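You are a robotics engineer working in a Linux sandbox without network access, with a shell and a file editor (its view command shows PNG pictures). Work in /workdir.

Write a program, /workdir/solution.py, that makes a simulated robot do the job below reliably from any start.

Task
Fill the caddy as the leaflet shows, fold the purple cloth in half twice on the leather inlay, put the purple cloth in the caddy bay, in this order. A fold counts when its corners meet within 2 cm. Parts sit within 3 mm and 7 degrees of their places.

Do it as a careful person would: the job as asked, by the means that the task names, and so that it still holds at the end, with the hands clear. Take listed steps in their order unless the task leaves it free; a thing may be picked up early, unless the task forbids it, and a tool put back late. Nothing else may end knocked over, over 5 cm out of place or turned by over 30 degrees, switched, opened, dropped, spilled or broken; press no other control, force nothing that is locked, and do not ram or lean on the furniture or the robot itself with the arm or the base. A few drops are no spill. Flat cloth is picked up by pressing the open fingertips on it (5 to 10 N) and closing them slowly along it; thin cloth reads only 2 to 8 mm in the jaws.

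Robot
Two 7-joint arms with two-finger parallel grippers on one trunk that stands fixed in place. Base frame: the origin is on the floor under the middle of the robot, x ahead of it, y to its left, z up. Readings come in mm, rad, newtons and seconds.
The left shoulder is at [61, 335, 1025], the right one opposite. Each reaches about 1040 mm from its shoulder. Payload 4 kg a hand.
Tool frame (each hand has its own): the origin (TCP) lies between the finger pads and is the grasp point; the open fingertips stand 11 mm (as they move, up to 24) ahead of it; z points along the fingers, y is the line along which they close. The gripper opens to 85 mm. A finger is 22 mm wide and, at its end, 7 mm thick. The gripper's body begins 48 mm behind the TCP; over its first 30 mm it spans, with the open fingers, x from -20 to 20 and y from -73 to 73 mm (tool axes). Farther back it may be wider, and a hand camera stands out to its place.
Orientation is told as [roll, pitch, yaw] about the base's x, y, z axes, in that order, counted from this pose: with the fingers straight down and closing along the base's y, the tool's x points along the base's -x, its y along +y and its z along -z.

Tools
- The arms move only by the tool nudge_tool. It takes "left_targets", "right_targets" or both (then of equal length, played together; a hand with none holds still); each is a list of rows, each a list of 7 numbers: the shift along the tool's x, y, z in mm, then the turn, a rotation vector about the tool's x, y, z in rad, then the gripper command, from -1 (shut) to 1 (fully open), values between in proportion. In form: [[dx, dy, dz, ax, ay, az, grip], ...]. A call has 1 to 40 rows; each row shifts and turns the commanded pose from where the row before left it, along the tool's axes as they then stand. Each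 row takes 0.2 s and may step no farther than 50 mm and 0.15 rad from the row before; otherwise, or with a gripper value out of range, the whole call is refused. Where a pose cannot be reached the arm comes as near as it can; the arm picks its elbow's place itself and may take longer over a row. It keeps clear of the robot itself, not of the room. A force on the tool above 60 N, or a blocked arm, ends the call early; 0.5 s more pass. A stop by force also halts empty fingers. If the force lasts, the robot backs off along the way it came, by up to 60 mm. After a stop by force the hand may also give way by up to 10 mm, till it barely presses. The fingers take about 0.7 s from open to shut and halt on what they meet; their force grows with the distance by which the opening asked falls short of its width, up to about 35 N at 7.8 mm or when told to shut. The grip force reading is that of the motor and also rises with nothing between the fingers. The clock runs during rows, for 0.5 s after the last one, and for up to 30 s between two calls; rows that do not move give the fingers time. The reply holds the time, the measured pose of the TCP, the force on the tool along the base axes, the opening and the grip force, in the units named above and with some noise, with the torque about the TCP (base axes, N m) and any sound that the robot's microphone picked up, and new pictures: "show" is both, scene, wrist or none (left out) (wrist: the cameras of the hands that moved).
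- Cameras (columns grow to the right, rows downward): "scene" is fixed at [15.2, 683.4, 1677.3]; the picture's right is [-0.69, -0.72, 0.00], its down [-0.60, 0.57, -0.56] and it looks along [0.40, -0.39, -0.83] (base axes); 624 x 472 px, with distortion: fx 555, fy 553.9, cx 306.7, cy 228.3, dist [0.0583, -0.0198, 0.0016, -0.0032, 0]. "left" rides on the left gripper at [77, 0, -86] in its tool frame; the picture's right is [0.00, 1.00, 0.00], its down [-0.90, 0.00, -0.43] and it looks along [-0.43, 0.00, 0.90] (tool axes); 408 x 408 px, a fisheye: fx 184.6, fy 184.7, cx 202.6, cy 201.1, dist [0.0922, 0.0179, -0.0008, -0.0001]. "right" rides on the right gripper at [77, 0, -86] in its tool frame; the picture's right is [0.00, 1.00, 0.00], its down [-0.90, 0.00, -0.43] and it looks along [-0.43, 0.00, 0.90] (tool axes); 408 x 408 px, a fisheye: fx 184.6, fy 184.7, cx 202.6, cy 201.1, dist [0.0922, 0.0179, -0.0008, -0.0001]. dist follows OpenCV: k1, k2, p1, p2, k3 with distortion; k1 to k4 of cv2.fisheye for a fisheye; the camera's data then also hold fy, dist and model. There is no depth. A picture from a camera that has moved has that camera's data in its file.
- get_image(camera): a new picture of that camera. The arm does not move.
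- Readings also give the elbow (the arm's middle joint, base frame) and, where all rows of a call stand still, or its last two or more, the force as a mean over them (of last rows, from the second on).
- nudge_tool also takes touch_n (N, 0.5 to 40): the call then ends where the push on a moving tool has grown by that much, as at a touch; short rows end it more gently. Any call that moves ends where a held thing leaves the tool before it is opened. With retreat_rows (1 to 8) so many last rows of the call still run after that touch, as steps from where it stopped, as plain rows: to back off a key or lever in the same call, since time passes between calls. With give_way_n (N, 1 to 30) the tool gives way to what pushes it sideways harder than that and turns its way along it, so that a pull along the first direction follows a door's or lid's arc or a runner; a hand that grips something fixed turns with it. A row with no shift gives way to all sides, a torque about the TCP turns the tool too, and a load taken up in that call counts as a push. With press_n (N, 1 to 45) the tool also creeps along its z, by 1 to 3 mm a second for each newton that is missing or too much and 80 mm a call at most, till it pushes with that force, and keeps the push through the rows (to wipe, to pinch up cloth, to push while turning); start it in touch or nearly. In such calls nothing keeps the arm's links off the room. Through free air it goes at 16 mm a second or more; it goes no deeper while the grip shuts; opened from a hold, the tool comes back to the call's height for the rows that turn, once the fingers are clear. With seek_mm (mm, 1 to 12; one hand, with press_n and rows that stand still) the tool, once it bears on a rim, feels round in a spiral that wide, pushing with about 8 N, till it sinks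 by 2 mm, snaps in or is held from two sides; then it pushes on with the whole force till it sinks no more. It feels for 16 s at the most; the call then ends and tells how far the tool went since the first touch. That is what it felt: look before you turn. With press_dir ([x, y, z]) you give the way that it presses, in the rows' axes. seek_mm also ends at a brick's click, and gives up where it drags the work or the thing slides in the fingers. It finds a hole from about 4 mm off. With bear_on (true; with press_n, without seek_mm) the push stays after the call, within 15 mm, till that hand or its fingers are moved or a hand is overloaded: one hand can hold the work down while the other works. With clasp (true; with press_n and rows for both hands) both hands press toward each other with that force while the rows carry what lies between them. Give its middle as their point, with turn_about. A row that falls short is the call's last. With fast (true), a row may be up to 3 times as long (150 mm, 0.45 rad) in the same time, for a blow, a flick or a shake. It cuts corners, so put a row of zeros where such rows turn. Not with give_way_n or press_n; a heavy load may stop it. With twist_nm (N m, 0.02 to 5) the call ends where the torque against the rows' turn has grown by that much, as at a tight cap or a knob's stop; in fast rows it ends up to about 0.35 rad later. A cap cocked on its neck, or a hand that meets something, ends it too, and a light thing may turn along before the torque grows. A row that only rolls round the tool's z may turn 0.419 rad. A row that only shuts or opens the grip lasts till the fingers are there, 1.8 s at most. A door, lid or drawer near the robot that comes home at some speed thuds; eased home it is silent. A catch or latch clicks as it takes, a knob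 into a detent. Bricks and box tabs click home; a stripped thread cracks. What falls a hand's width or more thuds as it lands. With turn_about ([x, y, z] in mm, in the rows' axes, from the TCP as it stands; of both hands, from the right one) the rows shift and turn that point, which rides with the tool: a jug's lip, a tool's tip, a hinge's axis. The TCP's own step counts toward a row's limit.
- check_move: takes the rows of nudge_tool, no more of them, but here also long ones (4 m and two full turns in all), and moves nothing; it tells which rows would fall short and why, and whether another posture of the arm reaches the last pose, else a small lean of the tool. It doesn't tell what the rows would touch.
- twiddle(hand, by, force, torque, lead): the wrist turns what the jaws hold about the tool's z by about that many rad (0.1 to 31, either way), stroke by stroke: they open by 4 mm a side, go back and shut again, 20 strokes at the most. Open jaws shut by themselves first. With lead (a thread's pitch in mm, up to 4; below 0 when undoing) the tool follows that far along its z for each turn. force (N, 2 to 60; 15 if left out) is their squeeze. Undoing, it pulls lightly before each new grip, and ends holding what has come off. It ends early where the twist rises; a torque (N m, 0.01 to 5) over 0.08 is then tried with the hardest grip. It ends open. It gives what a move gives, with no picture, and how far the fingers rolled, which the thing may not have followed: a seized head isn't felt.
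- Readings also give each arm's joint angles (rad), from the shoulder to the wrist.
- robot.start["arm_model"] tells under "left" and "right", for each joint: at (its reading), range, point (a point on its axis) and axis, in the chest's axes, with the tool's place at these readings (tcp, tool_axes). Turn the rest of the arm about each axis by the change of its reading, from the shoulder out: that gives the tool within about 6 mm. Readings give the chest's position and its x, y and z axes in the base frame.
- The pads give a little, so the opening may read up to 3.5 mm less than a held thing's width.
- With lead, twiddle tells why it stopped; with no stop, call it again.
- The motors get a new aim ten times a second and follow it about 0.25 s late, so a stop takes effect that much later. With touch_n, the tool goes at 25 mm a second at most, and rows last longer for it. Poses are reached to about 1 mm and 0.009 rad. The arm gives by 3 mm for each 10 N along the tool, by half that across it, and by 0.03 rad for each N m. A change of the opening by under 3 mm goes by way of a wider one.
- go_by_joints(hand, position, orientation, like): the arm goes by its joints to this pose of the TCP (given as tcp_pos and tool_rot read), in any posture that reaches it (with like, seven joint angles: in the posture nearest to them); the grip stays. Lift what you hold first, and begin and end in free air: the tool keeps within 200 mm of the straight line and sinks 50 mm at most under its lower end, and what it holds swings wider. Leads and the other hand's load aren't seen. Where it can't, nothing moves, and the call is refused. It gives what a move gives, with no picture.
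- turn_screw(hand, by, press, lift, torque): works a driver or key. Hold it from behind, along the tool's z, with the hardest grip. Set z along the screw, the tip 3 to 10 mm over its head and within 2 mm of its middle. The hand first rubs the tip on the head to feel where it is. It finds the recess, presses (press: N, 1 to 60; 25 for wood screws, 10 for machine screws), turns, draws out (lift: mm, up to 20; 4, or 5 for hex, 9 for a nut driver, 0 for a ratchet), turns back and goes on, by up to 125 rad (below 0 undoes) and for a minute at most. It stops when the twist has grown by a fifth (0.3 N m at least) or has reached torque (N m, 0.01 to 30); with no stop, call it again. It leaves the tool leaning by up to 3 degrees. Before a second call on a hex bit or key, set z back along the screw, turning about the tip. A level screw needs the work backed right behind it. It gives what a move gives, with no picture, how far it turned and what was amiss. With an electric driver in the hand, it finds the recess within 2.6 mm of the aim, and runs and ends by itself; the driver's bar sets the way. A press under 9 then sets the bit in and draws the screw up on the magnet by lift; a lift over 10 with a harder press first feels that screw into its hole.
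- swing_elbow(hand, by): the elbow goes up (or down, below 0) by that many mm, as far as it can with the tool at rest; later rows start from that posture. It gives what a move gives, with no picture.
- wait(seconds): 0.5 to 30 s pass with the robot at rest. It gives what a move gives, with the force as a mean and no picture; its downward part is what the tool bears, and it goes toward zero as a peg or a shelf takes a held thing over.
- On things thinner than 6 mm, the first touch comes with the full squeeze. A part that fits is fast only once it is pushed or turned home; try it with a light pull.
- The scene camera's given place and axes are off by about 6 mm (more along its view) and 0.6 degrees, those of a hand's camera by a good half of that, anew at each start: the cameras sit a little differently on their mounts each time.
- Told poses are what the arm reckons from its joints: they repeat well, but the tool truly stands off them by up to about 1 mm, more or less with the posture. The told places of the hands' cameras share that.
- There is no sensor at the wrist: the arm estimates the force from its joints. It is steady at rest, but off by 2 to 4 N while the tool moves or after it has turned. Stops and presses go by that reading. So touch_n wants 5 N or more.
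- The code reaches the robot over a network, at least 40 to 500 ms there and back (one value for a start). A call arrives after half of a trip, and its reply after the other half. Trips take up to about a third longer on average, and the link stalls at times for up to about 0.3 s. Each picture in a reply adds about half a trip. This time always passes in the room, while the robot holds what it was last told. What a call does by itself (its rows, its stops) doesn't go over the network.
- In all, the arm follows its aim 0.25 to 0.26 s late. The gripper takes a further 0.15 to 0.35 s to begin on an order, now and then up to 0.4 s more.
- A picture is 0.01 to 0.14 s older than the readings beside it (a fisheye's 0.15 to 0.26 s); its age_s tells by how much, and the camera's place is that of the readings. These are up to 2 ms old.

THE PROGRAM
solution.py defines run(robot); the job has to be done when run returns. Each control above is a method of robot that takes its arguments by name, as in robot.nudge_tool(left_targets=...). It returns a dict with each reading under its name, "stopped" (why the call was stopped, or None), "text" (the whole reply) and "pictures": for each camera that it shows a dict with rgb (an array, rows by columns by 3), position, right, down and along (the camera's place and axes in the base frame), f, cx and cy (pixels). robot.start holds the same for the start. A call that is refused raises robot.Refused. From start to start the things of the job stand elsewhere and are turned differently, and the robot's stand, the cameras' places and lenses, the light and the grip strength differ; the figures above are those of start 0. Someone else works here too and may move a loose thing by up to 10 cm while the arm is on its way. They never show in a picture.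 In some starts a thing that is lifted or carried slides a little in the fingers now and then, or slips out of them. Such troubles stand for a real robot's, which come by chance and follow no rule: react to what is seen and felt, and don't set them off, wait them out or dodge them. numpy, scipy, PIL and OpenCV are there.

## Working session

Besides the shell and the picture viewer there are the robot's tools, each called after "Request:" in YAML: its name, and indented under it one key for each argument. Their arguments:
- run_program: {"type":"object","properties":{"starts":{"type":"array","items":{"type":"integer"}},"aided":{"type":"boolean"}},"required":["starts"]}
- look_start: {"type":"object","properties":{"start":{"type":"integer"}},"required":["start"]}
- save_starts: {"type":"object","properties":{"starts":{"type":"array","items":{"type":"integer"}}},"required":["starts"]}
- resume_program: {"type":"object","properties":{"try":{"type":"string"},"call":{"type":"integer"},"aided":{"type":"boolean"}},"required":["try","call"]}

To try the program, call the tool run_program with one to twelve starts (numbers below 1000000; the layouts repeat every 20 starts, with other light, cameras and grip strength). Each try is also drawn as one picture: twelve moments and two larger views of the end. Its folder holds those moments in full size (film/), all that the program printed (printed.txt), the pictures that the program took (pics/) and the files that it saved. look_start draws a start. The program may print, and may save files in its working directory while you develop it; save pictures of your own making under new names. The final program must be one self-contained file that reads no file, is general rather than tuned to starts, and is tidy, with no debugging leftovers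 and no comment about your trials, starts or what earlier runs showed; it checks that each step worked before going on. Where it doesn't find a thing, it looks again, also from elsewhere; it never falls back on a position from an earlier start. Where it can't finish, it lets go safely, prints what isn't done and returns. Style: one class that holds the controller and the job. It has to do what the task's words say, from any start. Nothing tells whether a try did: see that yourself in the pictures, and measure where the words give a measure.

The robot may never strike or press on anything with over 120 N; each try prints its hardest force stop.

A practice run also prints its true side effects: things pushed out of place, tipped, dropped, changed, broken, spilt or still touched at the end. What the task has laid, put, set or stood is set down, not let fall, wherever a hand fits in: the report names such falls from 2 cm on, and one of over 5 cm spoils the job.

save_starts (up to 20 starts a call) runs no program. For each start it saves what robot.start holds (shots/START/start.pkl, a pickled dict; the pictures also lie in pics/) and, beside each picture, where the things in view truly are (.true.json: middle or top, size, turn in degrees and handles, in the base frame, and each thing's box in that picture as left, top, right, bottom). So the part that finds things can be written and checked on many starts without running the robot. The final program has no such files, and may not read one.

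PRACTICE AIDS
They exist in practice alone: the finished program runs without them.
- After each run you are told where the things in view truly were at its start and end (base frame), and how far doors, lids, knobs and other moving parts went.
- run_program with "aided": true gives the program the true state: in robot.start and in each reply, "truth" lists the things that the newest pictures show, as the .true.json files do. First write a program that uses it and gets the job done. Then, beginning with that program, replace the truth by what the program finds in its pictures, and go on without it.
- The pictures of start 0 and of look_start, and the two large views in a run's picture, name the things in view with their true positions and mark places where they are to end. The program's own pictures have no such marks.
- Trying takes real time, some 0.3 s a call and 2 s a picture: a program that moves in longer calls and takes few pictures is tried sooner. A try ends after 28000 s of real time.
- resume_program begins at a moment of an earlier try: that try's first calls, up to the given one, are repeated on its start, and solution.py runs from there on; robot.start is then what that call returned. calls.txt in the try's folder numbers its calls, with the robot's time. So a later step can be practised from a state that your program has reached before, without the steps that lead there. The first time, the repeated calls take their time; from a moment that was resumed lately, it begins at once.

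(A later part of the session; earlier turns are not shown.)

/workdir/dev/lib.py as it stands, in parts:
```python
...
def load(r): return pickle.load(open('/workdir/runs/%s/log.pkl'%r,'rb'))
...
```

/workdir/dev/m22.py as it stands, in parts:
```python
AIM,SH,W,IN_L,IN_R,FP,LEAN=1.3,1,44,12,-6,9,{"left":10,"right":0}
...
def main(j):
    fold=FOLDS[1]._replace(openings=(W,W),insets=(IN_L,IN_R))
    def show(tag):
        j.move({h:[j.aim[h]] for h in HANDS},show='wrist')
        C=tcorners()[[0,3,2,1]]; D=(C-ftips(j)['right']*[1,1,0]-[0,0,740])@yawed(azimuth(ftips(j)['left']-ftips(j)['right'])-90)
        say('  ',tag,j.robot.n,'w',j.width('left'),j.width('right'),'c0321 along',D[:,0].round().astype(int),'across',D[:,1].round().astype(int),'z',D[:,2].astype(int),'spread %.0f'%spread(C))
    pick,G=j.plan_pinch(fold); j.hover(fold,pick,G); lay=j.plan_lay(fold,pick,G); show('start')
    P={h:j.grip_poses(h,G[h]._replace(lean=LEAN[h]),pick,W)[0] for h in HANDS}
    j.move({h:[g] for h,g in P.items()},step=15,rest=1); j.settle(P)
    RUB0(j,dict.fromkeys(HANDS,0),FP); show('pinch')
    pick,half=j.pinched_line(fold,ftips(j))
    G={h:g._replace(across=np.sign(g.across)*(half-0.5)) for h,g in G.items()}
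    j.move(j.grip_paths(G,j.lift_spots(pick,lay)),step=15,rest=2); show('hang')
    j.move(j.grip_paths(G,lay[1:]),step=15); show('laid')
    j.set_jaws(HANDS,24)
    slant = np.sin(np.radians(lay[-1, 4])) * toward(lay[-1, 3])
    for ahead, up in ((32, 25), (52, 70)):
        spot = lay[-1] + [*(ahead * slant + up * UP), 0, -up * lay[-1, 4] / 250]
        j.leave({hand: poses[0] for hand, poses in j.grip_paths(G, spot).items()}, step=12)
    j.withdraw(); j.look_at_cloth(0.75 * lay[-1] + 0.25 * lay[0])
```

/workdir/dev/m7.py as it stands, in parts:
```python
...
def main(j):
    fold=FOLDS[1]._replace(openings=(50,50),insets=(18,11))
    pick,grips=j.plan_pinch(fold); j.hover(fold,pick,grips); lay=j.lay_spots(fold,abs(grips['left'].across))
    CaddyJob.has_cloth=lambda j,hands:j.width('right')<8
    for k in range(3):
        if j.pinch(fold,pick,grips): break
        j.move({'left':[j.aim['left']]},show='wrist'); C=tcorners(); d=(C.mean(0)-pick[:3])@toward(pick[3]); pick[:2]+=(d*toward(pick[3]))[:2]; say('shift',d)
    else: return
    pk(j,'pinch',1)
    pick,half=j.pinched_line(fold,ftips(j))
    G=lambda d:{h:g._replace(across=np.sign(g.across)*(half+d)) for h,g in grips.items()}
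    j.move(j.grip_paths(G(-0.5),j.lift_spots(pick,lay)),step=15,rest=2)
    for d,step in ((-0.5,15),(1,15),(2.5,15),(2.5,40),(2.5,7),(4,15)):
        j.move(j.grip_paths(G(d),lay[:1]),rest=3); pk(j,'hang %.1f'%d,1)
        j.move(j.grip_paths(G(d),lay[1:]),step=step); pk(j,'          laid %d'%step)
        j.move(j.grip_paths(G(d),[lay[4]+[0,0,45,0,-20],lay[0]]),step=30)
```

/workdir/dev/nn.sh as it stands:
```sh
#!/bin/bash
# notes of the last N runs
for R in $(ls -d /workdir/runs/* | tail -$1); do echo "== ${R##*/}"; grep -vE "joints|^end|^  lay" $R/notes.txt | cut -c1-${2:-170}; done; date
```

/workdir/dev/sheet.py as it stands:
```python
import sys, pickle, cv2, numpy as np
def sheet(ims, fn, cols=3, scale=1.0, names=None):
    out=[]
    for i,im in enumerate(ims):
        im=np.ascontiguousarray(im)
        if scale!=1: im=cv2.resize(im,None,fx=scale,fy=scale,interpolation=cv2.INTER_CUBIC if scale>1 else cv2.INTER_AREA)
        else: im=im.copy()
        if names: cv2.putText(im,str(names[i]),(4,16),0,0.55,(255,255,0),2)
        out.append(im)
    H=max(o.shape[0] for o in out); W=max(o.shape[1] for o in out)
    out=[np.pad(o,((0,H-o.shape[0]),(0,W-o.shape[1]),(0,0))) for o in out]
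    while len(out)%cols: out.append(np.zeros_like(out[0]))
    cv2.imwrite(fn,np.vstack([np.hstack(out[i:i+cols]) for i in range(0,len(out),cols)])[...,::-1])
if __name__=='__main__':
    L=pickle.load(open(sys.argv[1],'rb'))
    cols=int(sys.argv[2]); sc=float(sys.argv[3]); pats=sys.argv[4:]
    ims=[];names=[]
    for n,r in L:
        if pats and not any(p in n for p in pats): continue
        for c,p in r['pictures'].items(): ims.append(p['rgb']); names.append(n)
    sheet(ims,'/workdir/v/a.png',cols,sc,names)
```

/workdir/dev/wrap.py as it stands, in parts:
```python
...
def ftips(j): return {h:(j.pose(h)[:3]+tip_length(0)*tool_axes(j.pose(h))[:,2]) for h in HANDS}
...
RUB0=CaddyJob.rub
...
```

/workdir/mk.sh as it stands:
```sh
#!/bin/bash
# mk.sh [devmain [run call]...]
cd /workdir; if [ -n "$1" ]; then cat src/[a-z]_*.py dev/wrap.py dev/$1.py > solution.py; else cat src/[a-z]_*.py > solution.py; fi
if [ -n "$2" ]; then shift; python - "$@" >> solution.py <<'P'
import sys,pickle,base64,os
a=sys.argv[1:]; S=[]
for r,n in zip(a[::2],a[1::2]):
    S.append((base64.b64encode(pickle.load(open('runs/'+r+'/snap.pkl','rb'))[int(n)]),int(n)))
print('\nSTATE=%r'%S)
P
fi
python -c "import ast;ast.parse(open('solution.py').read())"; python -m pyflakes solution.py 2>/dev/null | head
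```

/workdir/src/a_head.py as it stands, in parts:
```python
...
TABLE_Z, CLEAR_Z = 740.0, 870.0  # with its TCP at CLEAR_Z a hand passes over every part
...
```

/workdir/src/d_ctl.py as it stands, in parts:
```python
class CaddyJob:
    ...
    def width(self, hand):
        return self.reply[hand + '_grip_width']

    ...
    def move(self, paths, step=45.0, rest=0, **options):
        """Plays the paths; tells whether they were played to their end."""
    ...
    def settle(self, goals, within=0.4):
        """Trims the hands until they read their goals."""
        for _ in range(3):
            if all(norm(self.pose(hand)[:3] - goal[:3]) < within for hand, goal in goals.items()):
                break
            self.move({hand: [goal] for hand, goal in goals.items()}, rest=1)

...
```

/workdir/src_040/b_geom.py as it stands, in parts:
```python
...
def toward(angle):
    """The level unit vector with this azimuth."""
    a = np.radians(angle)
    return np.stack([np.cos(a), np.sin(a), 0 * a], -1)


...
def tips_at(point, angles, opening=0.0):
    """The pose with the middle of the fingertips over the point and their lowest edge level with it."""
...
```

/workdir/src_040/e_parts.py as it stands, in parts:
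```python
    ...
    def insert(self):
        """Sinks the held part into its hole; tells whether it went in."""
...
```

```bash
cd /workdir && ./mk.sh m22 040_start153 184 040_start155 276 040_start152 192 040_start159 200 && cat src/d_ctl.py && cat runs/068*/notes.txt
```

```text
class CaddyJob:
    """The controller of both arms and the job that they do."""

    def __init__(self, robot):
        self.robot = robot
        self.reply = robot.start
        chest, chest_axes = np.array(self.reply['chest position']), np.array(self.reply['chest axes'])
        self.shoulder, self.aim, self.opening = {}, {}, {}
        for hand in HANDS:
            model = robot.start['arm_model'][hand]
            self.shoulder[hand] = chest + np.array(model['point'][1]) @ chest_axes
            self.opening[hand] = FULL_OPENING
            spin = np.sign(np.dot(model['axis'][6], -np.array(model['tool_axes'][2])))
            heading = self.bearing(hand, self.reply[hand + '_tcp_pos'])
            heading += spin * np.degrees(self.reply[hand + '_joint angles'][6])
            self.aim[hand] = np.r_[0, 0, 0, heading, 0, 0]
            self.aim[hand] = self.pose(hand)
        self.mount, self.cast = np.zeros(7), np.zeros(2)
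        self.inlay = self.caddy = self.leaflet = self.leaflet_points = self.held = self.cloth = None
        self.waiting = list(PARTS)  # the parts that are not in the caddy yet
        self.seen = {}  # where they were last seen

    # ------------------------------------------------------------ controller

    def bearing(self, hand, point):
        return azimuth(np.asarray(point, float)[:3] - self.shoulder[hand])

    def facing(self, hand, point, heading):
        """The heading, counted so that turning to it keeps the last joint off its end."""
        bearing = self.bearing(hand, point)
        return bearing + wrap(heading - bearing)

    def pose(self, hand):
        axes = Rotation.from_euler('xyz', self.reply[hand + '_tool_rot']).as_matrix() @ yawed(180)
        heading, roll, dip = Rotation.from_matrix(axes).as_euler('ZXY', degrees=True)
        heading = self.aim[hand][3] + wrap(heading - self.aim[hand][3])
        return np.r_[self.reply[hand + '_tcp_pos'], heading, -dip, roll]

    def width(self, hand):
        return self.reply[hand + '_grip_width']

    def rows(self, paths, step, turn=0.14):
        """The rows that lead the hands together through their poses (each with or without an opening)."""
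        rows = {hand: [] for hand in paths}
        at = {hand: np.r_[self.aim[hand], self.opening[hand]] for hand in paths}
        for goals in zip(*paths.values()):
            goals = {hand: np.r_[goal, at[hand][6]][:7] for hand, goal in zip(paths, goals)}
            count = max(max(norm(goals[h][:3] - at[h][:3]) / step,
                            np.radians(abs(goals[h][3:6] - at[h][3:6]).sum()) / turn) for h in paths)
            for hand, goal in goals.items():
                poses = np.linspace(at[hand], goal, max(1, int(np.ceil(count))) + 1)
                axes = tool_axes(poses)
                shifts = np.einsum('ni,nij->nj', np.diff(poses[:, :3], axis=0), axes[:-1])
                turns = Rotation.from_matrix(axes[:-1].transpose(0, 2, 1) @ axes[1:]).as_rotvec()
                grip = float(np.clip(2 * goal[6] / FULL_OPENING - 1, -1, 1))
                rows[hand] += [[*map(float, s), *map(float, t), grip] for s, t in zip(shifts, turns)]
            at = goals
        return rows, at

    def move(self, paths, step=45.0, rest=0, **options):
        """Plays the paths; tells whether they were played to their end."""
        rows, ends = self.rows(paths, step)
        for hand in paths:
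            rows[hand] += [[0.0] * 6 + rows[hand][-1][6:]] * rest
        for first in range(0, len(rows[hand]), 40):
            targets = {hand + '_targets': rows[hand][first:first + 40] for hand in paths}
            self.reply = self.robot.nudge_tool(**targets, **options)
            whole = not self.reply['stopped'] and 'out of reach' not in self.reply['text']
            if not whole:
                break
        for hand, end in ends.items():
            self.aim[hand], self.opening[hand] = end[:6], end[6]
            error = self.pose(hand) - end[:6]
            settled = whole and 'press_n' not in options and norm(error[:3]) < 3
            self.aim[hand] = end[:6] + error * (0.5 if settled else 1.0)
        return whole

    def in_reach(self, paths):
        rows, _ = self.rows(paths, 150, 0.4)
        return 'short' not in self.robot.check_move(**{hand + '_targets': rows[hand] for hand in paths})['text']

    def go(self, hand, *poses, **options):
        """Leads a hand through free air."""
        if not self.move({hand: poses}, **options):
            raise Trouble(f"the {hand} hand did not get there: {self.reply['stopped'] or 'out of reach'}")

    def feel(self, hand, pose, force=8):
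        """Leads a hand gently toward a pose; tells whether it touched something on the way."""
        return not self.move({hand: [pose]}, step=10, touch_n=force)

    def settle(self, goals, within=0.4):
        """Trims the hands until they read their goals."""
        for _ in range(3):
            if all(norm(self.pose(hand)[:3] - goal[:3]) < within for hand, goal in goals.items()):
                break
            self.move({hand: [goal] for hand, goal in goals.items()}, rest=1)

    def set_jaws(self, hands, opening, rest=3, **options):
        return self.move({hand: [np.r_[self.aim[hand], opening]] for hand in hands}, rest=rest, **options)

    def awkwardness(self, hand, poses, opening, obstacles, room=20.0):
        """For each pose, a cost of the arm's strain and of a tight fit; 10 and more means that it won't do."""
        strain = np.maximum(arm_strain(self.shoulder[hand], poses),
                            1 + (wrist_of(poses)[:, 1] - self.inlay[1] - SIDE_ROOM) / 60)
        clearance = hand_clearance(poses, opening, obstacles)
        return strain + 2.5 * np.maximum(0, 1 - clearance / room) + 10 * (strain > 1) + 10 * (clearance < 1)

    def lift_elbow(self, hand):
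        """Swings an elbow that stands out sideways up again, to keep it off the walls."""
        sideways = unit(np.cross(UP, wrist_of(self.aim[hand]) - self.shoulder[hand]))
        if abs((self.reply[hand + '_elbow'] - self.shoulder[hand]) @ sideways) > 110:
            self.reply = self.robot.swing_elbow(hand=hand, by=250)

    def travel(self, hand, goal, step=45.0):
        """Leads a hand over the parts and round the leaflet to a pose."""
        start = self.aim[hand]
        first, last = (raised(pose, max(0, CLEAR_Z - 15 - pose[2])) for pose in (start, goal[:6]))
        middle = (first + last) / 2
        if self.leaflet is not None:
            def cost(back):
                via = middle - [back, 0, 0, 0, 0, 0]
                poses = np.vstack([np.linspace(first, via, 8), np.linspace(via, last, 8)])
                return self.awkwardness(hand, poses, FULL_OPENING, self.leaflet_points, 50).mean() + abs(back) / 900
            middle[0] -= min((0, 50, 100, 160, 220, -60, -120), key=cost)
        if first[2] > start[2] + 5:
            self.go(hand, first, step=step)
        self.lift_elbow(hand)
        self.go(hand, np.r_[middle, goal[6:]], last, goal[:6], step=step)

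    def ease_arm(self, hand, pose):
        """Takes a free hand to a pose in the open and gives its arm an easy posture."""
        self.travel(hand, pose)
        here = self.reply[hand + '_tcp_pos'], self.reply[hand + '_tool_rot']
        if abs(np.subtract(self.reply[hand + '_joint angles'], EASY_JOINTS))[[2, 4, 5]].max() > 0.6:
            self.reply = self.robot.go_by_joints(hand=hand, position=here[0], orientation=here[1], like=EASY_JOINTS)
            self.aim[hand] = self.pose(hand)

    def look(self, pose=None):
        """What the left hand's camera sees, from a pose or from where it is."""
        if pose is not None:
            self.travel('left', np.asarray(pose, float))
        self.move({'left': [self.aim['left']]}, show='wrist')
        return View(self.reply, self.mount, self.cast)
  lay 198 [445. 290. -95.] lean [10, 10] half 59
   start 199 w 44.3 44.3 c0321 along [-126 -124  125  124] across [ 5 14 14 10] z [2 1 1 1] spread 251
   pinch 205 w 4.0 1.4 c0321 along [-113 -106  107  109] across [10 16 14 11] z [2 1 1 2] spread 222
   hang 207 w 2.5 1.4 c0321 along [-26 -23   7  13] across [14  8 21 21] z [33 35 27 28] spread 41
   laid 209 w 2.5 1.4 c0321 along [-106 -104 -107  -94] across [17 13 23 15] z [4 1 1 1] spread 16
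   joints right 216 [-1.168, 0.136, -0.665, 1.71, 0.005, 1.173, 0.511]
cloth 218 size [128 137] SPREAD 14 (c3 c0 c1 c2) along [-1 -4  9 -4] across [-4  0 -1  6] z [1 4 1 1]
end 218 481.1 elbow 151.7 217
```

Request:
resume_program:
  try: "040_start159"
  call: 200
  aided: true

```text
start 159: the program ran to its end; ended at 466 s after 25 calls; force stops 0; side effects: none; picture: runs/069_start159/film.png
truly, at the start (base frame, mm): silver dip jar middle [360.0, -97.0, 769.0], turned -25.0 degrees; polish bottle middle [574.0, -7.0, 780.0], turned -80.0 degrees; rinse bottle middle [409.0, 58.0, 778.0], turned 100.0 degrees; rouge stick middle [506.0, 36.0, 770.0], turned 169.0 degrees; swab tube middle [417.0, -243.0, 772.0], turned -116.0 degrees; wax stick middle [484.0, -121.0, 774.0], turned 159.0 degrees; dusting brush middle [380.0, -19.0, 776.0], turned 82.0 degrees; purple cloth middle [427.0, 141.0, 740.0], its own corners [[263.0, 223.0, 741.0], [341.0, -14.0, 741.0], [581.0, 62.0, 741.0], [504.0, 298.0, 742.0]], 100% lying open; leather inlay top [420.0, 180.0, 740.0], turned -90.0 degrees; caddy bay top [359.0, 470.0, 745.0], turned -90.0 degrees; grey goods tray middle [415.0, -95.0, 745.0], turned -90.0 degrees; caddy middle [415.0, 470.0, 754.0], turned -90.0 degrees; silver care set leaflet middle [732.0, 180.0, 873.0], turned -85.0 degrees
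truly, at the end (base frame, mm): polish bottle middle [541.0, 467.0, 785.0], turned -136.0 degrees; rinse bottle middle [541.0, 408.0, 782.0], turned 103.0 degrees; rouge stick middle [481.0, 537.0, 774.0], turned 168.0 degrees; swab tube middle [481.0, 488.0, 777.0], turned -142.0 degrees; wax stick middle [481.0, 443.0, 775.0], turned 179.0 degrees; dusting brush middle [482.0, 400.0, 781.0], turned 154.0 degrees; purple cloth middle [445.0, 149.0, 745.0], its own corners [[390.0, 215.0, 743.0], [389.0, 200.0, 741.0], [403.0, 212.0, 741.0], [385.0, 212.0, 741.0]], 28% lying open; leather inlay top [420.0, 180.0, 740.0], turned -90.0 degrees; caddy bay top [359.0, 470.0, 745.0], turned -90.0 degrees; grey goods tray middle [415.0, -95.0, 745.0], turned -90.0 degrees; caddy middle [415.0, 470.0, 754.0], turned -90.0 degrees; silver care set leaflet middle [732.0, 180.0, 873.0], turned -85.0 degrees
```

Request:
resume_program:
  try: "040_start153"
  call: 184
  aided: true

```text
start 153: the program ran to its end; ended at 440 s after 24 calls; force stops 0; side effects: none; picture: runs/070_start153/film.png
truly, at the start (base frame, mm): silver dip jar middle [680.0, -125.0, 769.0], turned -64.0 degrees; polish bottle middle [631.0, 55.0, 781.0], turned 125.0 degrees; rinse bottle middle [483.0, -107.0, 781.0], turned -26.0 degrees; rouge stick middle [540.0, 14.0, 770.0], turned -177.0 degrees; swab tube middle [478.0, -269.0, 772.0], turned -116.0 degrees; wax stick middle [524.0, -43.0, 770.0], turned -87.0 degrees; dusting brush middle [588.0, -163.0, 780.0], turned 57.0 degrees; purple cloth middle [572.0, 129.0, 740.0], its own corners [[444.0, 259.0, 741.0], [439.0, 10.0, 741.0], [692.0, 3.0, 741.0], [696.0, 252.0, 742.0]], 100% lying open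; leather inlay top [570.0, 130.0, 740.0], turned -90.0 degrees; caddy bay top [508.0, 420.0, 745.0], turned -90.0 degrees; caddy middle [565.0, 420.0, 754.0], turned -90.0 degrees; grey goods tray middle [565.0, -145.0, 745.0], turned -90.0 degrees; silver care set leaflet middle [897.0, 182.0, 873.0], turned -75.0 degrees
truly, at the end (base frame, mm): silver dip jar middle [689.0, 481.0, 770.0], turned -29.0 degrees; polish bottle middle [692.0, 417.0, 785.0], turned 68.0 degrees; rinse bottle middle [691.0, 358.0, 782.0], turned -37.0 degrees; rouge stick middle [630.0, 486.0, 774.0], turned 127.0 degrees; swab tube middle [631.0, 439.0, 777.0], turned -141.0 degrees; wax stick middle [631.0, 393.0, 775.0], turned -56.0 degrees; dusting brush middle [630.0, 350.0, 781.0], turned 26.0 degrees; purple cloth middle [513.0, 156.0, 753.0], its own corners [[497.0, 229.0, 744.0], [514.0, 215.0, 741.0], [513.0, 204.0, 743.0], [512.0, 239.0, 742.0]], 21% lying open; leather inlay top [570.0, 130.0, 740.0], turned -90.0 degrees; caddy bay top [508.0, 420.0, 745.0], turned -90.0 degrees; caddy middle [565.0, 420.0, 754.0], turned -90.0 degrees; grey goods tray middle [565.0, -145.0, 745.0], turned -90.0 degrees
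```

```bash
cd /workdir && dev/nn.sh 2
```

```text
== 069_start159
   start 207 w 44.1 44.1 c0321 along [-124 -119  130  125] across [ 4 11 26 11] z [2 1 1 1] spread 255
   pinch 212 w 2.3 2.3 c0321 along [-110 -103  108  106] across [ 7 12 22 11] z [1 0 0 0] spread 218
   hang 214 w 2.3 2.1 c0321 along [-22 -18  10  13] across [16 11 26 18] z [29 30 25 27] spread 35
   laid 216 w 2.3 2.1 c0321 along [-105 -103 -105  -91] across [12  6 24 11] z [3 1 1 1] spread 19
cloth 225 size [131 135] SPREAD 18 (c3 c0 c1 c2) along [-2 -5 10 -3] across [-7 -2 -2 11] z [1 3 1 1]
== 070_start153
   start 190 w 43.9 43.9 c0321 along [-126 -124  125  123] across [ 7 16 15 12] z [2 1 1 1] spread 251
   pinch 194 w 2.3 0.0 c0321 along [-105  -96  101  101] across [ 6  9 10 10] z [2 1 1 2] spread 206
   STOP 195 409.4 nudge_tool stopped in row 3 (right hand): the held thing left the tool; the commanded pose is now the measured one [580.8, 150.2, 771.9]
   hang 196 w 2.3 0.0 c0321 along [-104  -96   98  100] across [ 4  6 10  9] z [2 1 1 2] spread 205
   laid 198 w 2.3 0.0 c0321 along [-124 -134 -100 -112] across [73 90 91 90] z [7 7 5 1] spread 34
cloth 208 size [118 152] SPREAD 35 (c3 c0 c1 c2) along [-17  -3   5  15] across [ -3 -14   7  10] z [2 4 1 3]
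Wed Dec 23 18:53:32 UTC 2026
```

```bash
cd /workdir && cat dev/all.py dev/pick.py; ls runs/070_start153/pics runs/069_start159/pics | head -50; cat runs/070_start153/calls.txt | tail -26 | cut -c1-200
```

```text
# all.py cols scale [run] : all logged pictures of the last run, cropped round the fingers -> v/a.png
import sys,pickle,glob
sys.path.insert(0,'/workdir/dev')
from sheet import sheet
R=sorted(glob.glob('/workdir/runs/*'))[-int(sys.argv[3]) if len(sys.argv)>3 else -1]
ims=[];names=[]
for t,r in pickle.load(open(R+'/log.pkl','rb')):
    for c,p in r['pictures'].items(): ims.append(p['rgb'][80:330,70:340].copy()); names.append('%d %s'%(r['n'],c[0]))
sheet(ims,'/workdir/v/a.png',int(sys.argv[1]),float(sys.argv[2]),names)
# pick.py cols scale run:n,n,... -> v/a.png
import sys,pickle
sys.path.insert(0,'/workdir/dev')
from sheet import sheet
ims=[];names=[]
for a in sys.argv[3:]:
    run,ns=a.split(':'); ns=[int(x) for x in ns.split(',')]
    for t,r in pickle.load(open('/workdir/runs/%s/log.pkl'%run,'rb')):
        if r['n'] in ns:
            for c,p in r['pictures'].items(): ims.append(p['rgb']); names.append('%s %d %s'%(run[-3:],r['n'],c[0]))
sheet(ims,'/workdir/v/a.png',int(sys.argv[1]),float(sys.argv[2]),names)
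runs/069_start159/pics:
240_left.json
240_left.png
247_left.json
247_left.png
247_right.json
247_right.png
253_left.json
253_left.png
253_right.json
253_right.png
255_left.json
255_left.png
255_right.json
255_right.png
257_left.json
257_left.png
257_right.json
257_right.png
267_left.json
267_left.png

runs/070_start153/pics:
224_left.json
224_left.png
230_left.json
230_left.png
230_right.json
230_right.png
235_left.json
235_left.png
235_right.json
235_right.png
237_left.json
237_left.png
237_right.json
237_right.png
239_left.json
239_left.png
239_right.json
239_right.png
248_left.json
248_left.png
250_left.json
250_left.png
183 372.1 s nudge_tool
184 372.9 s nudge_tool
185 374.7 s nudge_tool
186 380.3 s nudge_tool
187 383.7 s nudge_tool
188 385.4 s nudge_tool
189 385.6 s check_move
190 386.4 s nudge_tool
191 388.2 s nudge_tool
192 389.4 s nudge_tool
193 406.4 s nudge_tool
194 407.2 s nudge_tool
195 409.4 s nudge_tool
196 410.2 s nudge_tool
197 417.0 s nudge_tool
198 417.9 s nudge_tool
199 419.8 s nudge_tool
200 421.0 s nudge_tool
201 423.4 s nudge_tool
202 426.3 s nudge_tool
203 428.2 s nudge_tool
204 434.3 s nudge_tool
205 437.1 s nudge_tool
206 437.9 s nudge_tool
207 439.4 s nudge_tool
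208 440.2 s nudge_tool
```

```bash
cd /workdir && python - <<'P'
import sys,pickle
sys.path.insert(0,'/workdir/dev')
from sheet import sheet
ims=[];names=[]
for run,ns in (('068_start152',(199,205)),('069_start159',(207,212)),('070_start153',(190,194))):
  for n in ns:
    for t,r in pickle.load(open('/workdir/runs/%s/log.pkl'%run,'rb')):
        if r['n']==n and 'right' in r['pictures']:
            ims.append(r['pictures']['right']['rgb'][110:270,110:300].copy()); names.append('%s %d'%(run[-3:],n))
ims=ims[0::2]+ims[1::2]; names=names[0::2]+names[1::2]
sheet(ims,'/workdir/v/a.png',3,2.6,names)
P
```

```text
(no output)
```

View /workdir/v/a.png

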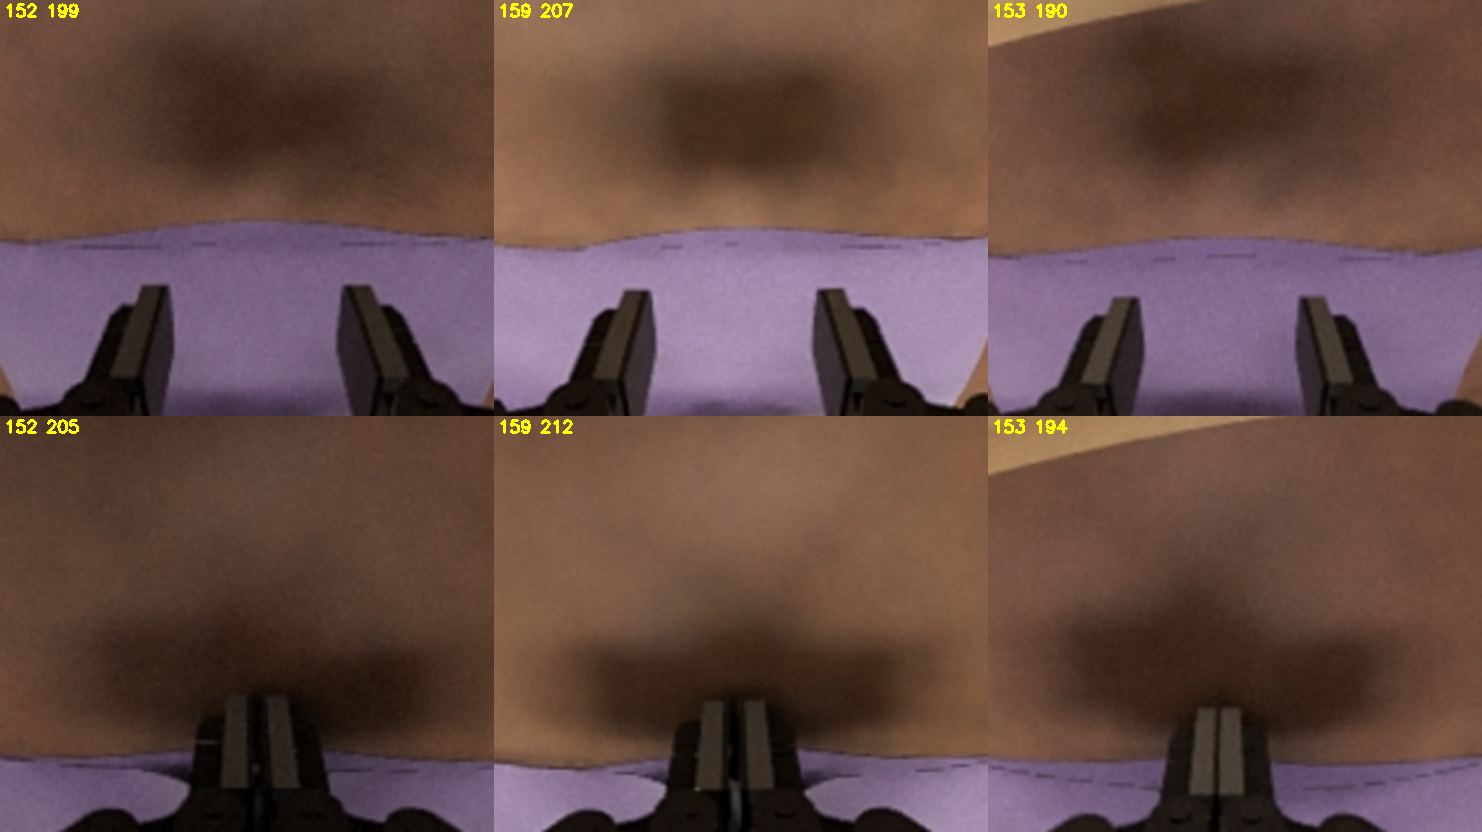

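```bash
cd /workdir && python - <<'P'
s=open('dev/m22.py').read()
s=s.replace("""    pick,half=j.pinched_line""","""    for k in range(3):
        if j.width('right')>0.7: break
        inward=np.r_[toward(pick[3]+90),0,0,0]
        pose=j.pose('right'); tip=ftips(j)['right']; tip[2]=TABLE_Z+4
        a=tips_at(tip,pose[3:],0); b=tips_at(tip,pose[3:],22)
        j.move({'right':[a]},step=5); j.move({'right':[np.r_[b,22]]},rest=3); show('open')
        j.move({'right':[b+3*inward]},step=2,rest=1); j.settle({'right':b+3*inward}); show('in')
        RUB0(j,{'right':0},FP); show('again')
    pick,half=j.pinched_line""")
open('dev/m23.py','w').write(s)
P
grep -n "def tips_at" -A8 src/b_geom.py; grep -n "def tip_length" -A5 src/b_geom.py;  ./mk.sh m23 040_start153 184 040_start155 276 040_start152 192 040_start159 200
```

```text
64:def tips_at(point, angles, opening=0.0):
65-    """The pose with the middle of the fingertips over the point and their lowest edge level with it."""
66-    pose = np.concatenate(np.broadcast_arrays(point, angles), -1, dtype=float)
67-    axes = tool_axes(pose)
68-    pose[..., :3] -= axes[..., 2] * tip_length(opening)
69-    pose[..., 2] += abs(axes[..., 2, :2]) @ [10, opening / 2 + 6]
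70-    return pose
71-
72-
59:def tip_length(opening):
60-    """How far the fingertips stand ahead of the TCP."""
61-    return max(11.0, np.sqrt(57.15 ** 2 - (opening / 2 - 5) ** 2) - 32.8)
62-
63-
64-def tips_at(point, angles, opening=0.0):
```

Request:
resume_program:
  try: "040_start153"
  call: 184
  aided: true

```text
start 153: the program ran to its end; ended at 436 s after 22 calls; force stops 0; side effects: none; picture: runs/071_start153/film.png
truly, at the start (base frame, mm): silver dip jar middle [680.0, -125.0, 769.0], turned -64.0 degrees; polish bottle middle [631.0, 55.0, 781.0], turned 125.0 degrees; rinse bottle middle [483.0, -107.0, 781.0], turned -26.0 degrees; rouge stick middle [540.0, 14.0, 770.0], turned -177.0 degrees; swab tube middle [478.0, -269.0, 772.0], turned -116.0 degrees; wax stick middle [524.0, -43.0, 770.0], turned -87.0 degrees; dusting brush middle [588.0, -163.0, 780.0], turned 57.0 degrees; purple cloth middle [572.0, 129.0, 740.0], its own corners [[444.0, 259.0, 741.0], [439.0, 10.0, 741.0], [692.0, 3.0, 741.0], [696.0, 252.0, 742.0]], 100% lying open; leather inlay top [570.0, 130.0, 740.0], turned -90.0 degrees; caddy bay top [508.0, 420.0, 745.0], turned -90.0 degrees; caddy middle [565.0, 420.0, 754.0], turned -90.0 degrees; grey goods tray middle [565.0, -145.0, 745.0], turned -90.0 degrees; silver care set leaflet middle [897.0, 182.0, 873.0], turned -75.0 degrees
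truly, at the end (base frame, mm): silver dip jar middle [689.0, 481.0, 770.0], turned -29.0 degrees; polish bottle middle [692.0, 417.0, 785.0], turned 68.0 degrees; rinse bottle middle [691.0, 358.0, 782.0], turned -37.0 degrees; rouge stick middle [630.0, 486.0, 774.0], turned 127.0 degrees; swab tube middle [631.0, 439.0, 777.0], turned -141.0 degrees; wax stick middle [631.0, 393.0, 775.0], turned -56.0 degrees; dusting brush middle [630.0, 350.0, 781.0], turned 26.0 degrees; purple cloth middle [484.0, 152.0, 744.0], its own corners [[426.0, 217.0, 744.0], [426.0, 211.0, 741.0], [436.0, 213.0, 742.0], [430.0, 216.0, 743.0]], 27% lying open; leather inlay top [570.0, 130.0, 740.0], turned -90.0 degrees; caddy bay top [508.0, 420.0, 745.0], turned -90.0 degrees; caddy middle [565.0, 420.0, 754.0], turned -90.0 degrees; grey goods tray middle [565.0, -145.0, 745.0], turned -90.0 degrees
```

```bash
cd /workdir && dev/nn.sh 1; python dev/all.py 4 1.4
```

```text
== 071_start153
   start 190 w 43.9 43.9 c0321 along [-126 -124  125  123] across [ 7 16 15 12] z [2 1 1 1] spread 251
   pinch 194 w 3.2 1.6 c0321 along [-115 -105  105  107] across [12 15 12 10] z [2 1 1 2] spread 222
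   hang 196 w 2.9 1.2 c0321 along [-11  -6  15  17] across [12 14 22 16] z [27 26 24 25] spread 28
   laid 198 w 2.9 1.2 c0321 along [-108 -106 -103 -101] across [ 5  8 13  5] z [4 3 2 1] spread 10
cloth 206 size [130 132] SPREAD 11 (c3 c0 c1 c2) along [-2 -3  3  1] across [ 0 -4 -3  7] z [3 4 1 2]
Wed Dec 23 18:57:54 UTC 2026
```

```bash
cd /workdir && sed -i '1s/44,12,-6,9/44,12,-7.5,9/' dev/m23.py && head -1 dev/m23.py && ./mk.sh m23 040_start153 184 040_start155 276 040_start152 192 040_start159 200
```

```text
AIM,SH,W,IN_L,IN_R,FP,LEAN=1.3,1,44,12,-7.5,9,{"left":10,"right":0}
```

Request:
resume_program:
  try: "040_start153"
  call: 184
  aided: true

```text
start 153: the program ran to its end; ended at 435 s after 22 calls; force stops 0; side effects: none; picture: runs/072_start153/film.png
truly, at the start (base frame, mm): silver dip jar middle [680.0, -125.0, 769.0], turned -64.0 degrees; polish bottle middle [631.0, 55.0, 781.0], turned 125.0 degrees; rinse bottle middle [483.0, -107.0, 781.0], turned -26.0 degrees; rouge stick middle [540.0, 14.0, 770.0], turned -177.0 degrees; swab tube middle [478.0, -269.0, 772.0], turned -116.0 degrees; wax stick middle [524.0, -43.0, 770.0], turned -87.0 degrees; dusting brush middle [588.0, -163.0, 780.0], turned 57.0 degrees; purple cloth middle [572.0, 129.0, 740.0], its own corners [[444.0, 259.0, 741.0], [439.0, 10.0, 741.0], [692.0, 3.0, 741.0], [696.0, 252.0, 742.0]], 100% lying open; leather inlay top [570.0, 130.0, 740.0], turned -90.0 degrees; caddy bay top [508.0, 420.0, 745.0], turned -90.0 degrees; caddy middle [565.0, 420.0, 754.0], turned -90.0 degrees; grey goods tray middle [565.0, -145.0, 745.0], turned -90.0 degrees; silver care set leaflet middle [897.0, 182.0, 873.0], turned -75.0 degrees
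truly, at the end (base frame, mm): silver dip jar middle [689.0, 481.0, 770.0], turned -29.0 degrees; polish bottle middle [692.0, 417.0, 785.0], turned 68.0 degrees; rinse bottle middle [691.0, 358.0, 782.0], turned -37.0 degrees; rouge stick middle [630.0, 486.0, 774.0], turned 127.0 degrees; swab tube middle [631.0, 439.0, 777.0], turned -141.0 degrees; wax stick middle [631.0, 393.0, 775.0], turned -56.0 degrees; dusting brush middle [630.0, 350.0, 781.0], turned 26.0 degrees; purple cloth middle [485.0, 152.0, 744.0], its own corners [[423.0, 214.0, 742.0], [429.0, 212.0, 741.0], [424.0, 203.0, 742.0], [446.0, 226.0, 741.0]], 28% lying open; leather inlay top [570.0, 130.0, 740.0], turned -90.0 degrees; caddy bay top [508.0, 420.0, 745.0], turned -90.0 degrees; caddy middle [565.0, 420.0, 754.0], turned -90.0 degrees; grey goods tray middle [565.0, -145.0, 745.0], turned -90.0 degrees
```

```bash
cd /workdir && dev/nn.sh 1; python dev/all.py 4 1.4
```

```text
== 072_start153
   start 190 w 43.9 43.9 c0321 along [-126 -125  124  123] across [ 8 18 15 11] z [1 0 0 0] spread 251
   pinch 194 w 4.0 1.2 c0321 along [-114 -104   94  105] across [15 18  7  8] z [2 1 1 1] spread 219
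   hang 196 w 3.2 1.2 c0321 along [-19 -13  -2  12] across [ 4 25  4 17] z [31 16 39 23] spread 34
   laid 198 w 3.2 1.2 c0321 along [-104 -118  -93 -102] across [ 1 23  3  7] z [2 1 2 1] spread 32
cloth 206 size [133 139] SPREAD 32 (c3 c0 c1 c2) along [-13   0   2  11] across [15 -8 -1 -6] z [1 2 1 2]
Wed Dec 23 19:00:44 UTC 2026
```

```bash
cd /workdir && sed -i '1s/44,12,-7.5,9/44,12,-3,9/' dev/m23.py && head -1 dev/m23.py && ./mk.sh m23 040_start153 184 040_start155 276 040_start152 192 040_start159 200
```

```text
AIM,SH,W,IN_L,IN_R,FP,LEAN=1.3,1,44,12,-3,9,{"left":10,"right":0}
```

Request:
resume_program:
  try: "040_start153"
  call: 184
  aided: true

```text
start 153: the program ran to its end; ended at 431 s after 23 calls; force stops 0; side effects: none; picture: runs/073_start153/film.png
truly, at the start (base frame, mm): silver dip jar middle [680.0, -125.0, 769.0], turned -64.0 degrees; polish bottle middle [631.0, 55.0, 781.0], turned 125.0 degrees; rinse bottle middle [483.0, -107.0, 781.0], turned -26.0 degrees; rouge stick middle [540.0, 14.0, 770.0], turned -177.0 degrees; swab tube middle [478.0, -269.0, 772.0], turned -116.0 degrees; wax stick middle [524.0, -43.0, 770.0], turned -87.0 degrees; dusting brush middle [588.0, -163.0, 780.0], turned 57.0 degrees; purple cloth middle [572.0, 129.0, 740.0], its own corners [[444.0, 259.0, 741.0], [439.0, 10.0, 741.0], [692.0, 3.0, 741.0], [696.0, 252.0, 742.0]], 100% lying open; leather inlay top [570.0, 130.0, 740.0], turned -90.0 degrees; caddy bay top [508.0, 420.0, 745.0], turned -90.0 degrees; caddy middle [565.0, 420.0, 754.0], turned -90.0 degrees; grey goods tray middle [565.0, -145.0, 745.0], turned -90.0 degrees; silver care set leaflet middle [897.0, 182.0, 873.0], turned -75.0 degrees
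truly, at the end (base frame, mm): silver dip jar middle [689.0, 481.0, 770.0], turned -29.0 degrees; polish bottle middle [692.0, 417.0, 785.0], turned 68.0 degrees; rinse bottle middle [691.0, 358.0, 782.0], turned -37.0 degrees; rouge stick middle [630.0, 486.0, 774.0], turned 127.0 degrees; swab tube middle [631.0, 439.0, 777.0], turned -141.0 degrees; wax stick middle [631.0, 393.0, 775.0], turned -56.0 degrees; dusting brush middle [630.0, 350.0, 781.0], turned 26.0 degrees; purple cloth middle [479.0, 153.0, 745.0], its own corners [[424.0, 215.0, 744.0], [420.0, 206.0, 741.0], [433.0, 212.0, 742.0], [417.0, 214.0, 741.0]], 27% lying open; leather inlay top [570.0, 130.0, 740.0], turned -90.0 degrees; caddy bay top [508.0, 420.0, 745.0], turned -90.0 degrees; caddy middle [565.0, 420.0, 754.0], turned -90.0 degrees; grey goods tray middle [565.0, -145.0, 745.0], turned -90.0 degrees
```

Request:
resume_program:
  try: "040_start152"
  call: 192
  aided: true

```text
start 152: the program ran to its end; ended at 473 s after 25 calls; force stops 0; side effects: none; picture: runs/074_start152/film.png
truly, at the start (base frame, mm): silver dip jar middle [344.0, 19.0, 766.0], turned -78.0 degrees; polish bottle middle [434.0, -270.0, 780.0], turned -139.0 degrees; rinse bottle middle [335.0, -274.0, 777.0], turned 49.0 degrees; rouge stick middle [345.0, -133.0, 773.0], turned -102.0 degrees; swab tube middle [592.0, -123.0, 772.0], turned 78.0 degrees; wax stick middle [577.0, 53.0, 770.0], turned -25.0 degrees; dusting brush middle [447.0, -137.0, 780.0], turned 149.0 degrees; purple cloth middle [434.0, 98.0, 740.0], its own corners [[315.0, 236.0, 741.0], [295.0, -12.0, 741.0], [546.0, -36.0, 741.0], [566.0, 213.0, 742.0]], 100% lying open; leather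 inlay top [420.0, 130.0, 740.0], turned -90.0 degrees; caddy bay top [358.0, 420.0, 745.0], turned -90.0 degrees; grey goods tray middle [415.0, -145.0, 745.0], turned -90.0 degrees; caddy middle [415.0, 420.0, 754.0], turned -90.0 degrees; silver care set leaflet middle [738.0, 167.0, 873.0], turned -96.0 degrees
truly, at the end (base frame, mm): silver dip jar middle [539.0, 480.0, 770.0], turned -73.0 degrees; polish bottle middle [541.0, 417.0, 785.0], turned -177.0 degrees; rinse bottle middle [540.0, 357.0, 782.0], turned 27.0 degrees; rouge stick middle [482.0, 487.0, 774.0], turned -84.0 degrees; swab tube middle [480.0, 439.0, 777.0], turned 27.0 degrees; wax stick middle [481.0, 393.0, 775.0], turned -4.0 degrees; dusting brush middle [480.0, 352.0, 781.0], turned -144.0 degrees; purple cloth middle [443.0, 149.0, 747.0], its own corners [[392.0, 217.0, 744.0], [389.0, 204.0, 741.0], [401.0, 213.0, 741.0], [388.0, 215.0, 741.0]], 27% lying open; leather inlay top [420.0, 130.0, 740.0], turned -90.0 degrees; caddy bay top [358.0, 420.0, 745.0], turned -90.0 degrees; caddy middle [415.0, 420.0, 754.0], turned -90.0 degrees; grey goods tray middle [415.0, -145.0, 745.0], turned -90.0 degrees; silver care set leaflet middle [738.0, 167.0, 873.0], turned -96.0 degrees
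```

Request:
resume_program:
  try: "040_start159"
  call: 200
  aided: true

```text
start 159: the program ran to its end; ended at 497 s after 47 calls; force stops 0; side effects: none; picture: runs/075_start159/film.png
truly, at the start (base frame, mm): silver dip jar middle [360.0, -97.0, 769.0], turned -25.0 degrees; polish bottle middle [574.0, -7.0, 780.0], turned -80.0 degrees; rinse bottle middle [409.0, 58.0, 778.0], turned 100.0 degrees; rouge stick middle [506.0, 36.0, 770.0], turned 169.0 degrees; swab tube middle [417.0, -243.0, 772.0], turned -116.0 degrees; wax stick middle [484.0, -121.0, 774.0], turned 159.0 degrees; dusting brush middle [380.0, -19.0, 776.0], turned 82.0 degrees; purple cloth middle [427.0, 141.0, 740.0], its own corners [[263.0, 223.0, 741.0], [341.0, -14.0, 741.0], [581.0, 62.0, 741.0], [504.0, 298.0, 742.0]], 100% lying open; leather inlay top [420.0, 180.0, 740.0], turned -90.0 degrees; caddy bay top [359.0, 470.0, 745.0], turned -90.0 degrees; grey goods tray middle [415.0, -95.0, 745.0], turned -90.0 degrees; caddy middle [415.0, 470.0, 754.0], turned -90.0 degrees; silver care set leaflet middle [732.0, 180.0, 873.0], turned -85.0 degrees
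truly, at the end (base frame, mm): silver dip jar middle [539.0, 530.0, 770.0], turned -23.0 degrees; polish bottle middle [541.0, 467.0, 785.0], turned -136.0 degrees; rinse bottle middle [541.0, 408.0, 782.0], turned 103.0 degrees; rouge stick middle [481.0, 537.0, 774.0], turned 168.0 degrees; swab tube middle [481.0, 488.0, 777.0], turned -142.0 degrees; wax stick middle [481.0, 443.0, 775.0], turned 179.0 degrees; dusting brush middle [482.0, 400.0, 781.0], turned 154.0 degrees; purple cloth middle [478.0, 158.0, 751.0], its own corners [[367.0, 200.0, 742.0], [373.0, 198.0, 741.0], [530.0, 183.0, 741.0], [579.0, 215.0, 758.0]], 36% lying open; leather inlay top [420.0, 180.0, 740.0], turned -90.0 degrees; caddy bay top [359.0, 470.0, 745.0], turned -90.0 degrees; grey goods tray middle [415.0, -95.0, 745.0], turned -90.0 degrees; silver care set leaflet middle [732.0, 180.0, 873.0], turned -85.0 degrees; caddy middle [415.0, 470.0, 754.0], turned -90.0 degrees
```

```bash
cd /workdir && dev/nn.sh 3
```

```text
== 073_start153
   start 190 w 43.9 43.9 c0321 along [-127 -125  124  122] across [ 4 14 10  7] z [2 1 1 1] spread 251
   pinch 195 w 2.0 2.0 c0321 along [-107 -105  109  117] across [ 2 12 20 22] z [2 1 1 1] spread 225
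   hang 197 w 2.0 2.0 c0321 along [-19 -16  15  19] across [ 5 -3 15  6] z [25 28 24 29] spread 38
   laid 199 w 2.0 2.0 c0321 along [-105 -103 -102  -95] across [ 3 -3 12  0] z [4 1 2 1] spread 15
cloth 207 size [131 135] SPREAD 16 (c3 c0 c1 c2) along [-2 -3  6 -1] across [-7  0 -3  9] z [1 4 1 2]
== 074_start152
   start 199 w 44.3 44.3 c0321 along [-126 -124  125  124] across [ 2 11 10  7] z [2 1 1 1] spread 251
   pinch 205 w 2.2 2.2 c0321 along [-107 -105  109  115] across [ 1 11 15 16] z [2 1 1 1] spread 222
   hang 207 w 2.2 2.2 c0321 along [-17 -14   8  24] across [11  5 20  9] z [29 31 26 36] spread 41
   laid 209 w 2.2 2.2 c0321 along [-108 -106 -104  -94] across [11  7 20 10] z [3 0 0 0] spread 15
cloth 217 size [130 137] SPREAD 15 (c3 c0 c1 c2) along [-2 -5  9 -2] across [-5 -1 -3  8] z [1 4 1 1]
== 075_start159
   start 207 w 44.1 44.1 c0321 along [-125 -120  129  124] across [ 1  8 21  6] z [2 1 1 1] spread 255
   pinch 213 w 1.7 0.0 c0321 along [-109 -106  109   99] across [11 19 14 -2] z [2 1 1 1] spread 218
   open 216 w 1.7 22.1 c0321 along [-113 -109  104   96] across [17 25 15  0] z [2 1 1 1] spread 216
   in 221 w 1.7 22.1 c0321 along [-113 -108  104   97] across [13 21 10 -4] z [2 1 1 1] spread 217
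   again 223 w 1.7 0.0 c0321 along [-114 -110   96   82] across [ 13  21   4 -14] z [2 1 1 1] spread 211
   open 226 w 1.7 22.1 c0321 along [-116 -111   97   97] across [16 23  5 -5] z [2 1 1 2] spread 214
   in 230 w 1.7 22.1 c0321 along [-116 -110   98   97] across [10 18  1 -9] z [2 1 1 1] spread 214
   again 232 w 1.7 1.3 c0321 along [-114 -109   89   83] across [  8  15  -5 -15] z [2 1 1 1] spread 203
   hang 234 w 1.7 1.3 c0321 along [-23   1  82 -21] across [-20 114 139 -10] z [47  1  1 51] spread 195
   laid 236 w 1.7 1.3 c0321 along [ -85 -123  -86  -85] across [-20 189 145 -13] z [ 2 18  1  1] spread 213
cloth 247 size [234 143] SPREAD 213 (c3 c0 c1 c2) along [ 15 -26 -22  33] across [117 -92 -86  61] z [18  2  1  1]
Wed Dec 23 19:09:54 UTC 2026
```

```bash
cd /workdir && python - <<'P'
import sys,pickle
sys.path.insert(0,'/workdir/dev')
from sheet import sheet
ims=[];names=[]
for run,ns in (('075_start159',(207,213,216,221)),('073_start153',(190,195)),('074_start152',(199,205))):
  for n in ns:
    for t,r in pickle.load(open('/workdir/runs/%s/log.pkl'%run,'rb')):
        if r['n']==n and 'right' in r['pictures']:
            ims.append(r['pictures']['right']['rgb'][130:330,90:320].copy()); names.append('%s %d'%(run[-3:],n))
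sheet(ims,'/workdir/v/a.png',4,1.8,names)
P
```

```text
(no output)
```

View /workdir/v/a.png

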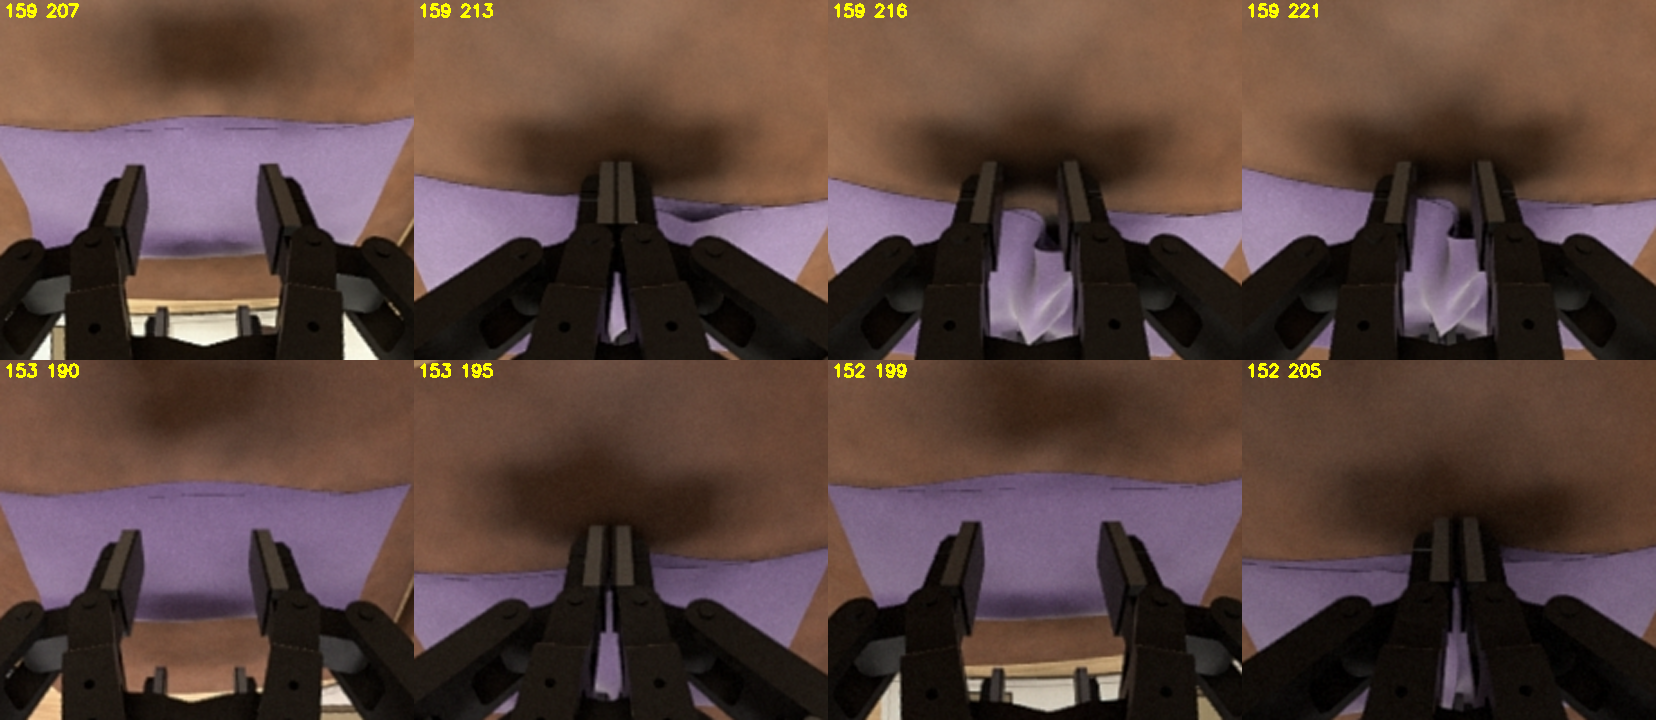

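```bash
cd /workdir && sed -i '1s/44,12,-6,9/44,12,2,9/' dev/m22.py && head -1 dev/m22.py && ./mk.sh m22 040_start153 184 040_start155 276 040_start152 192 040_start159 200
```

```text
AIM,SH,W,IN_L,IN_R,FP,LEAN=1.3,1,44,12,2,9,{"left":10,"right":0}
```

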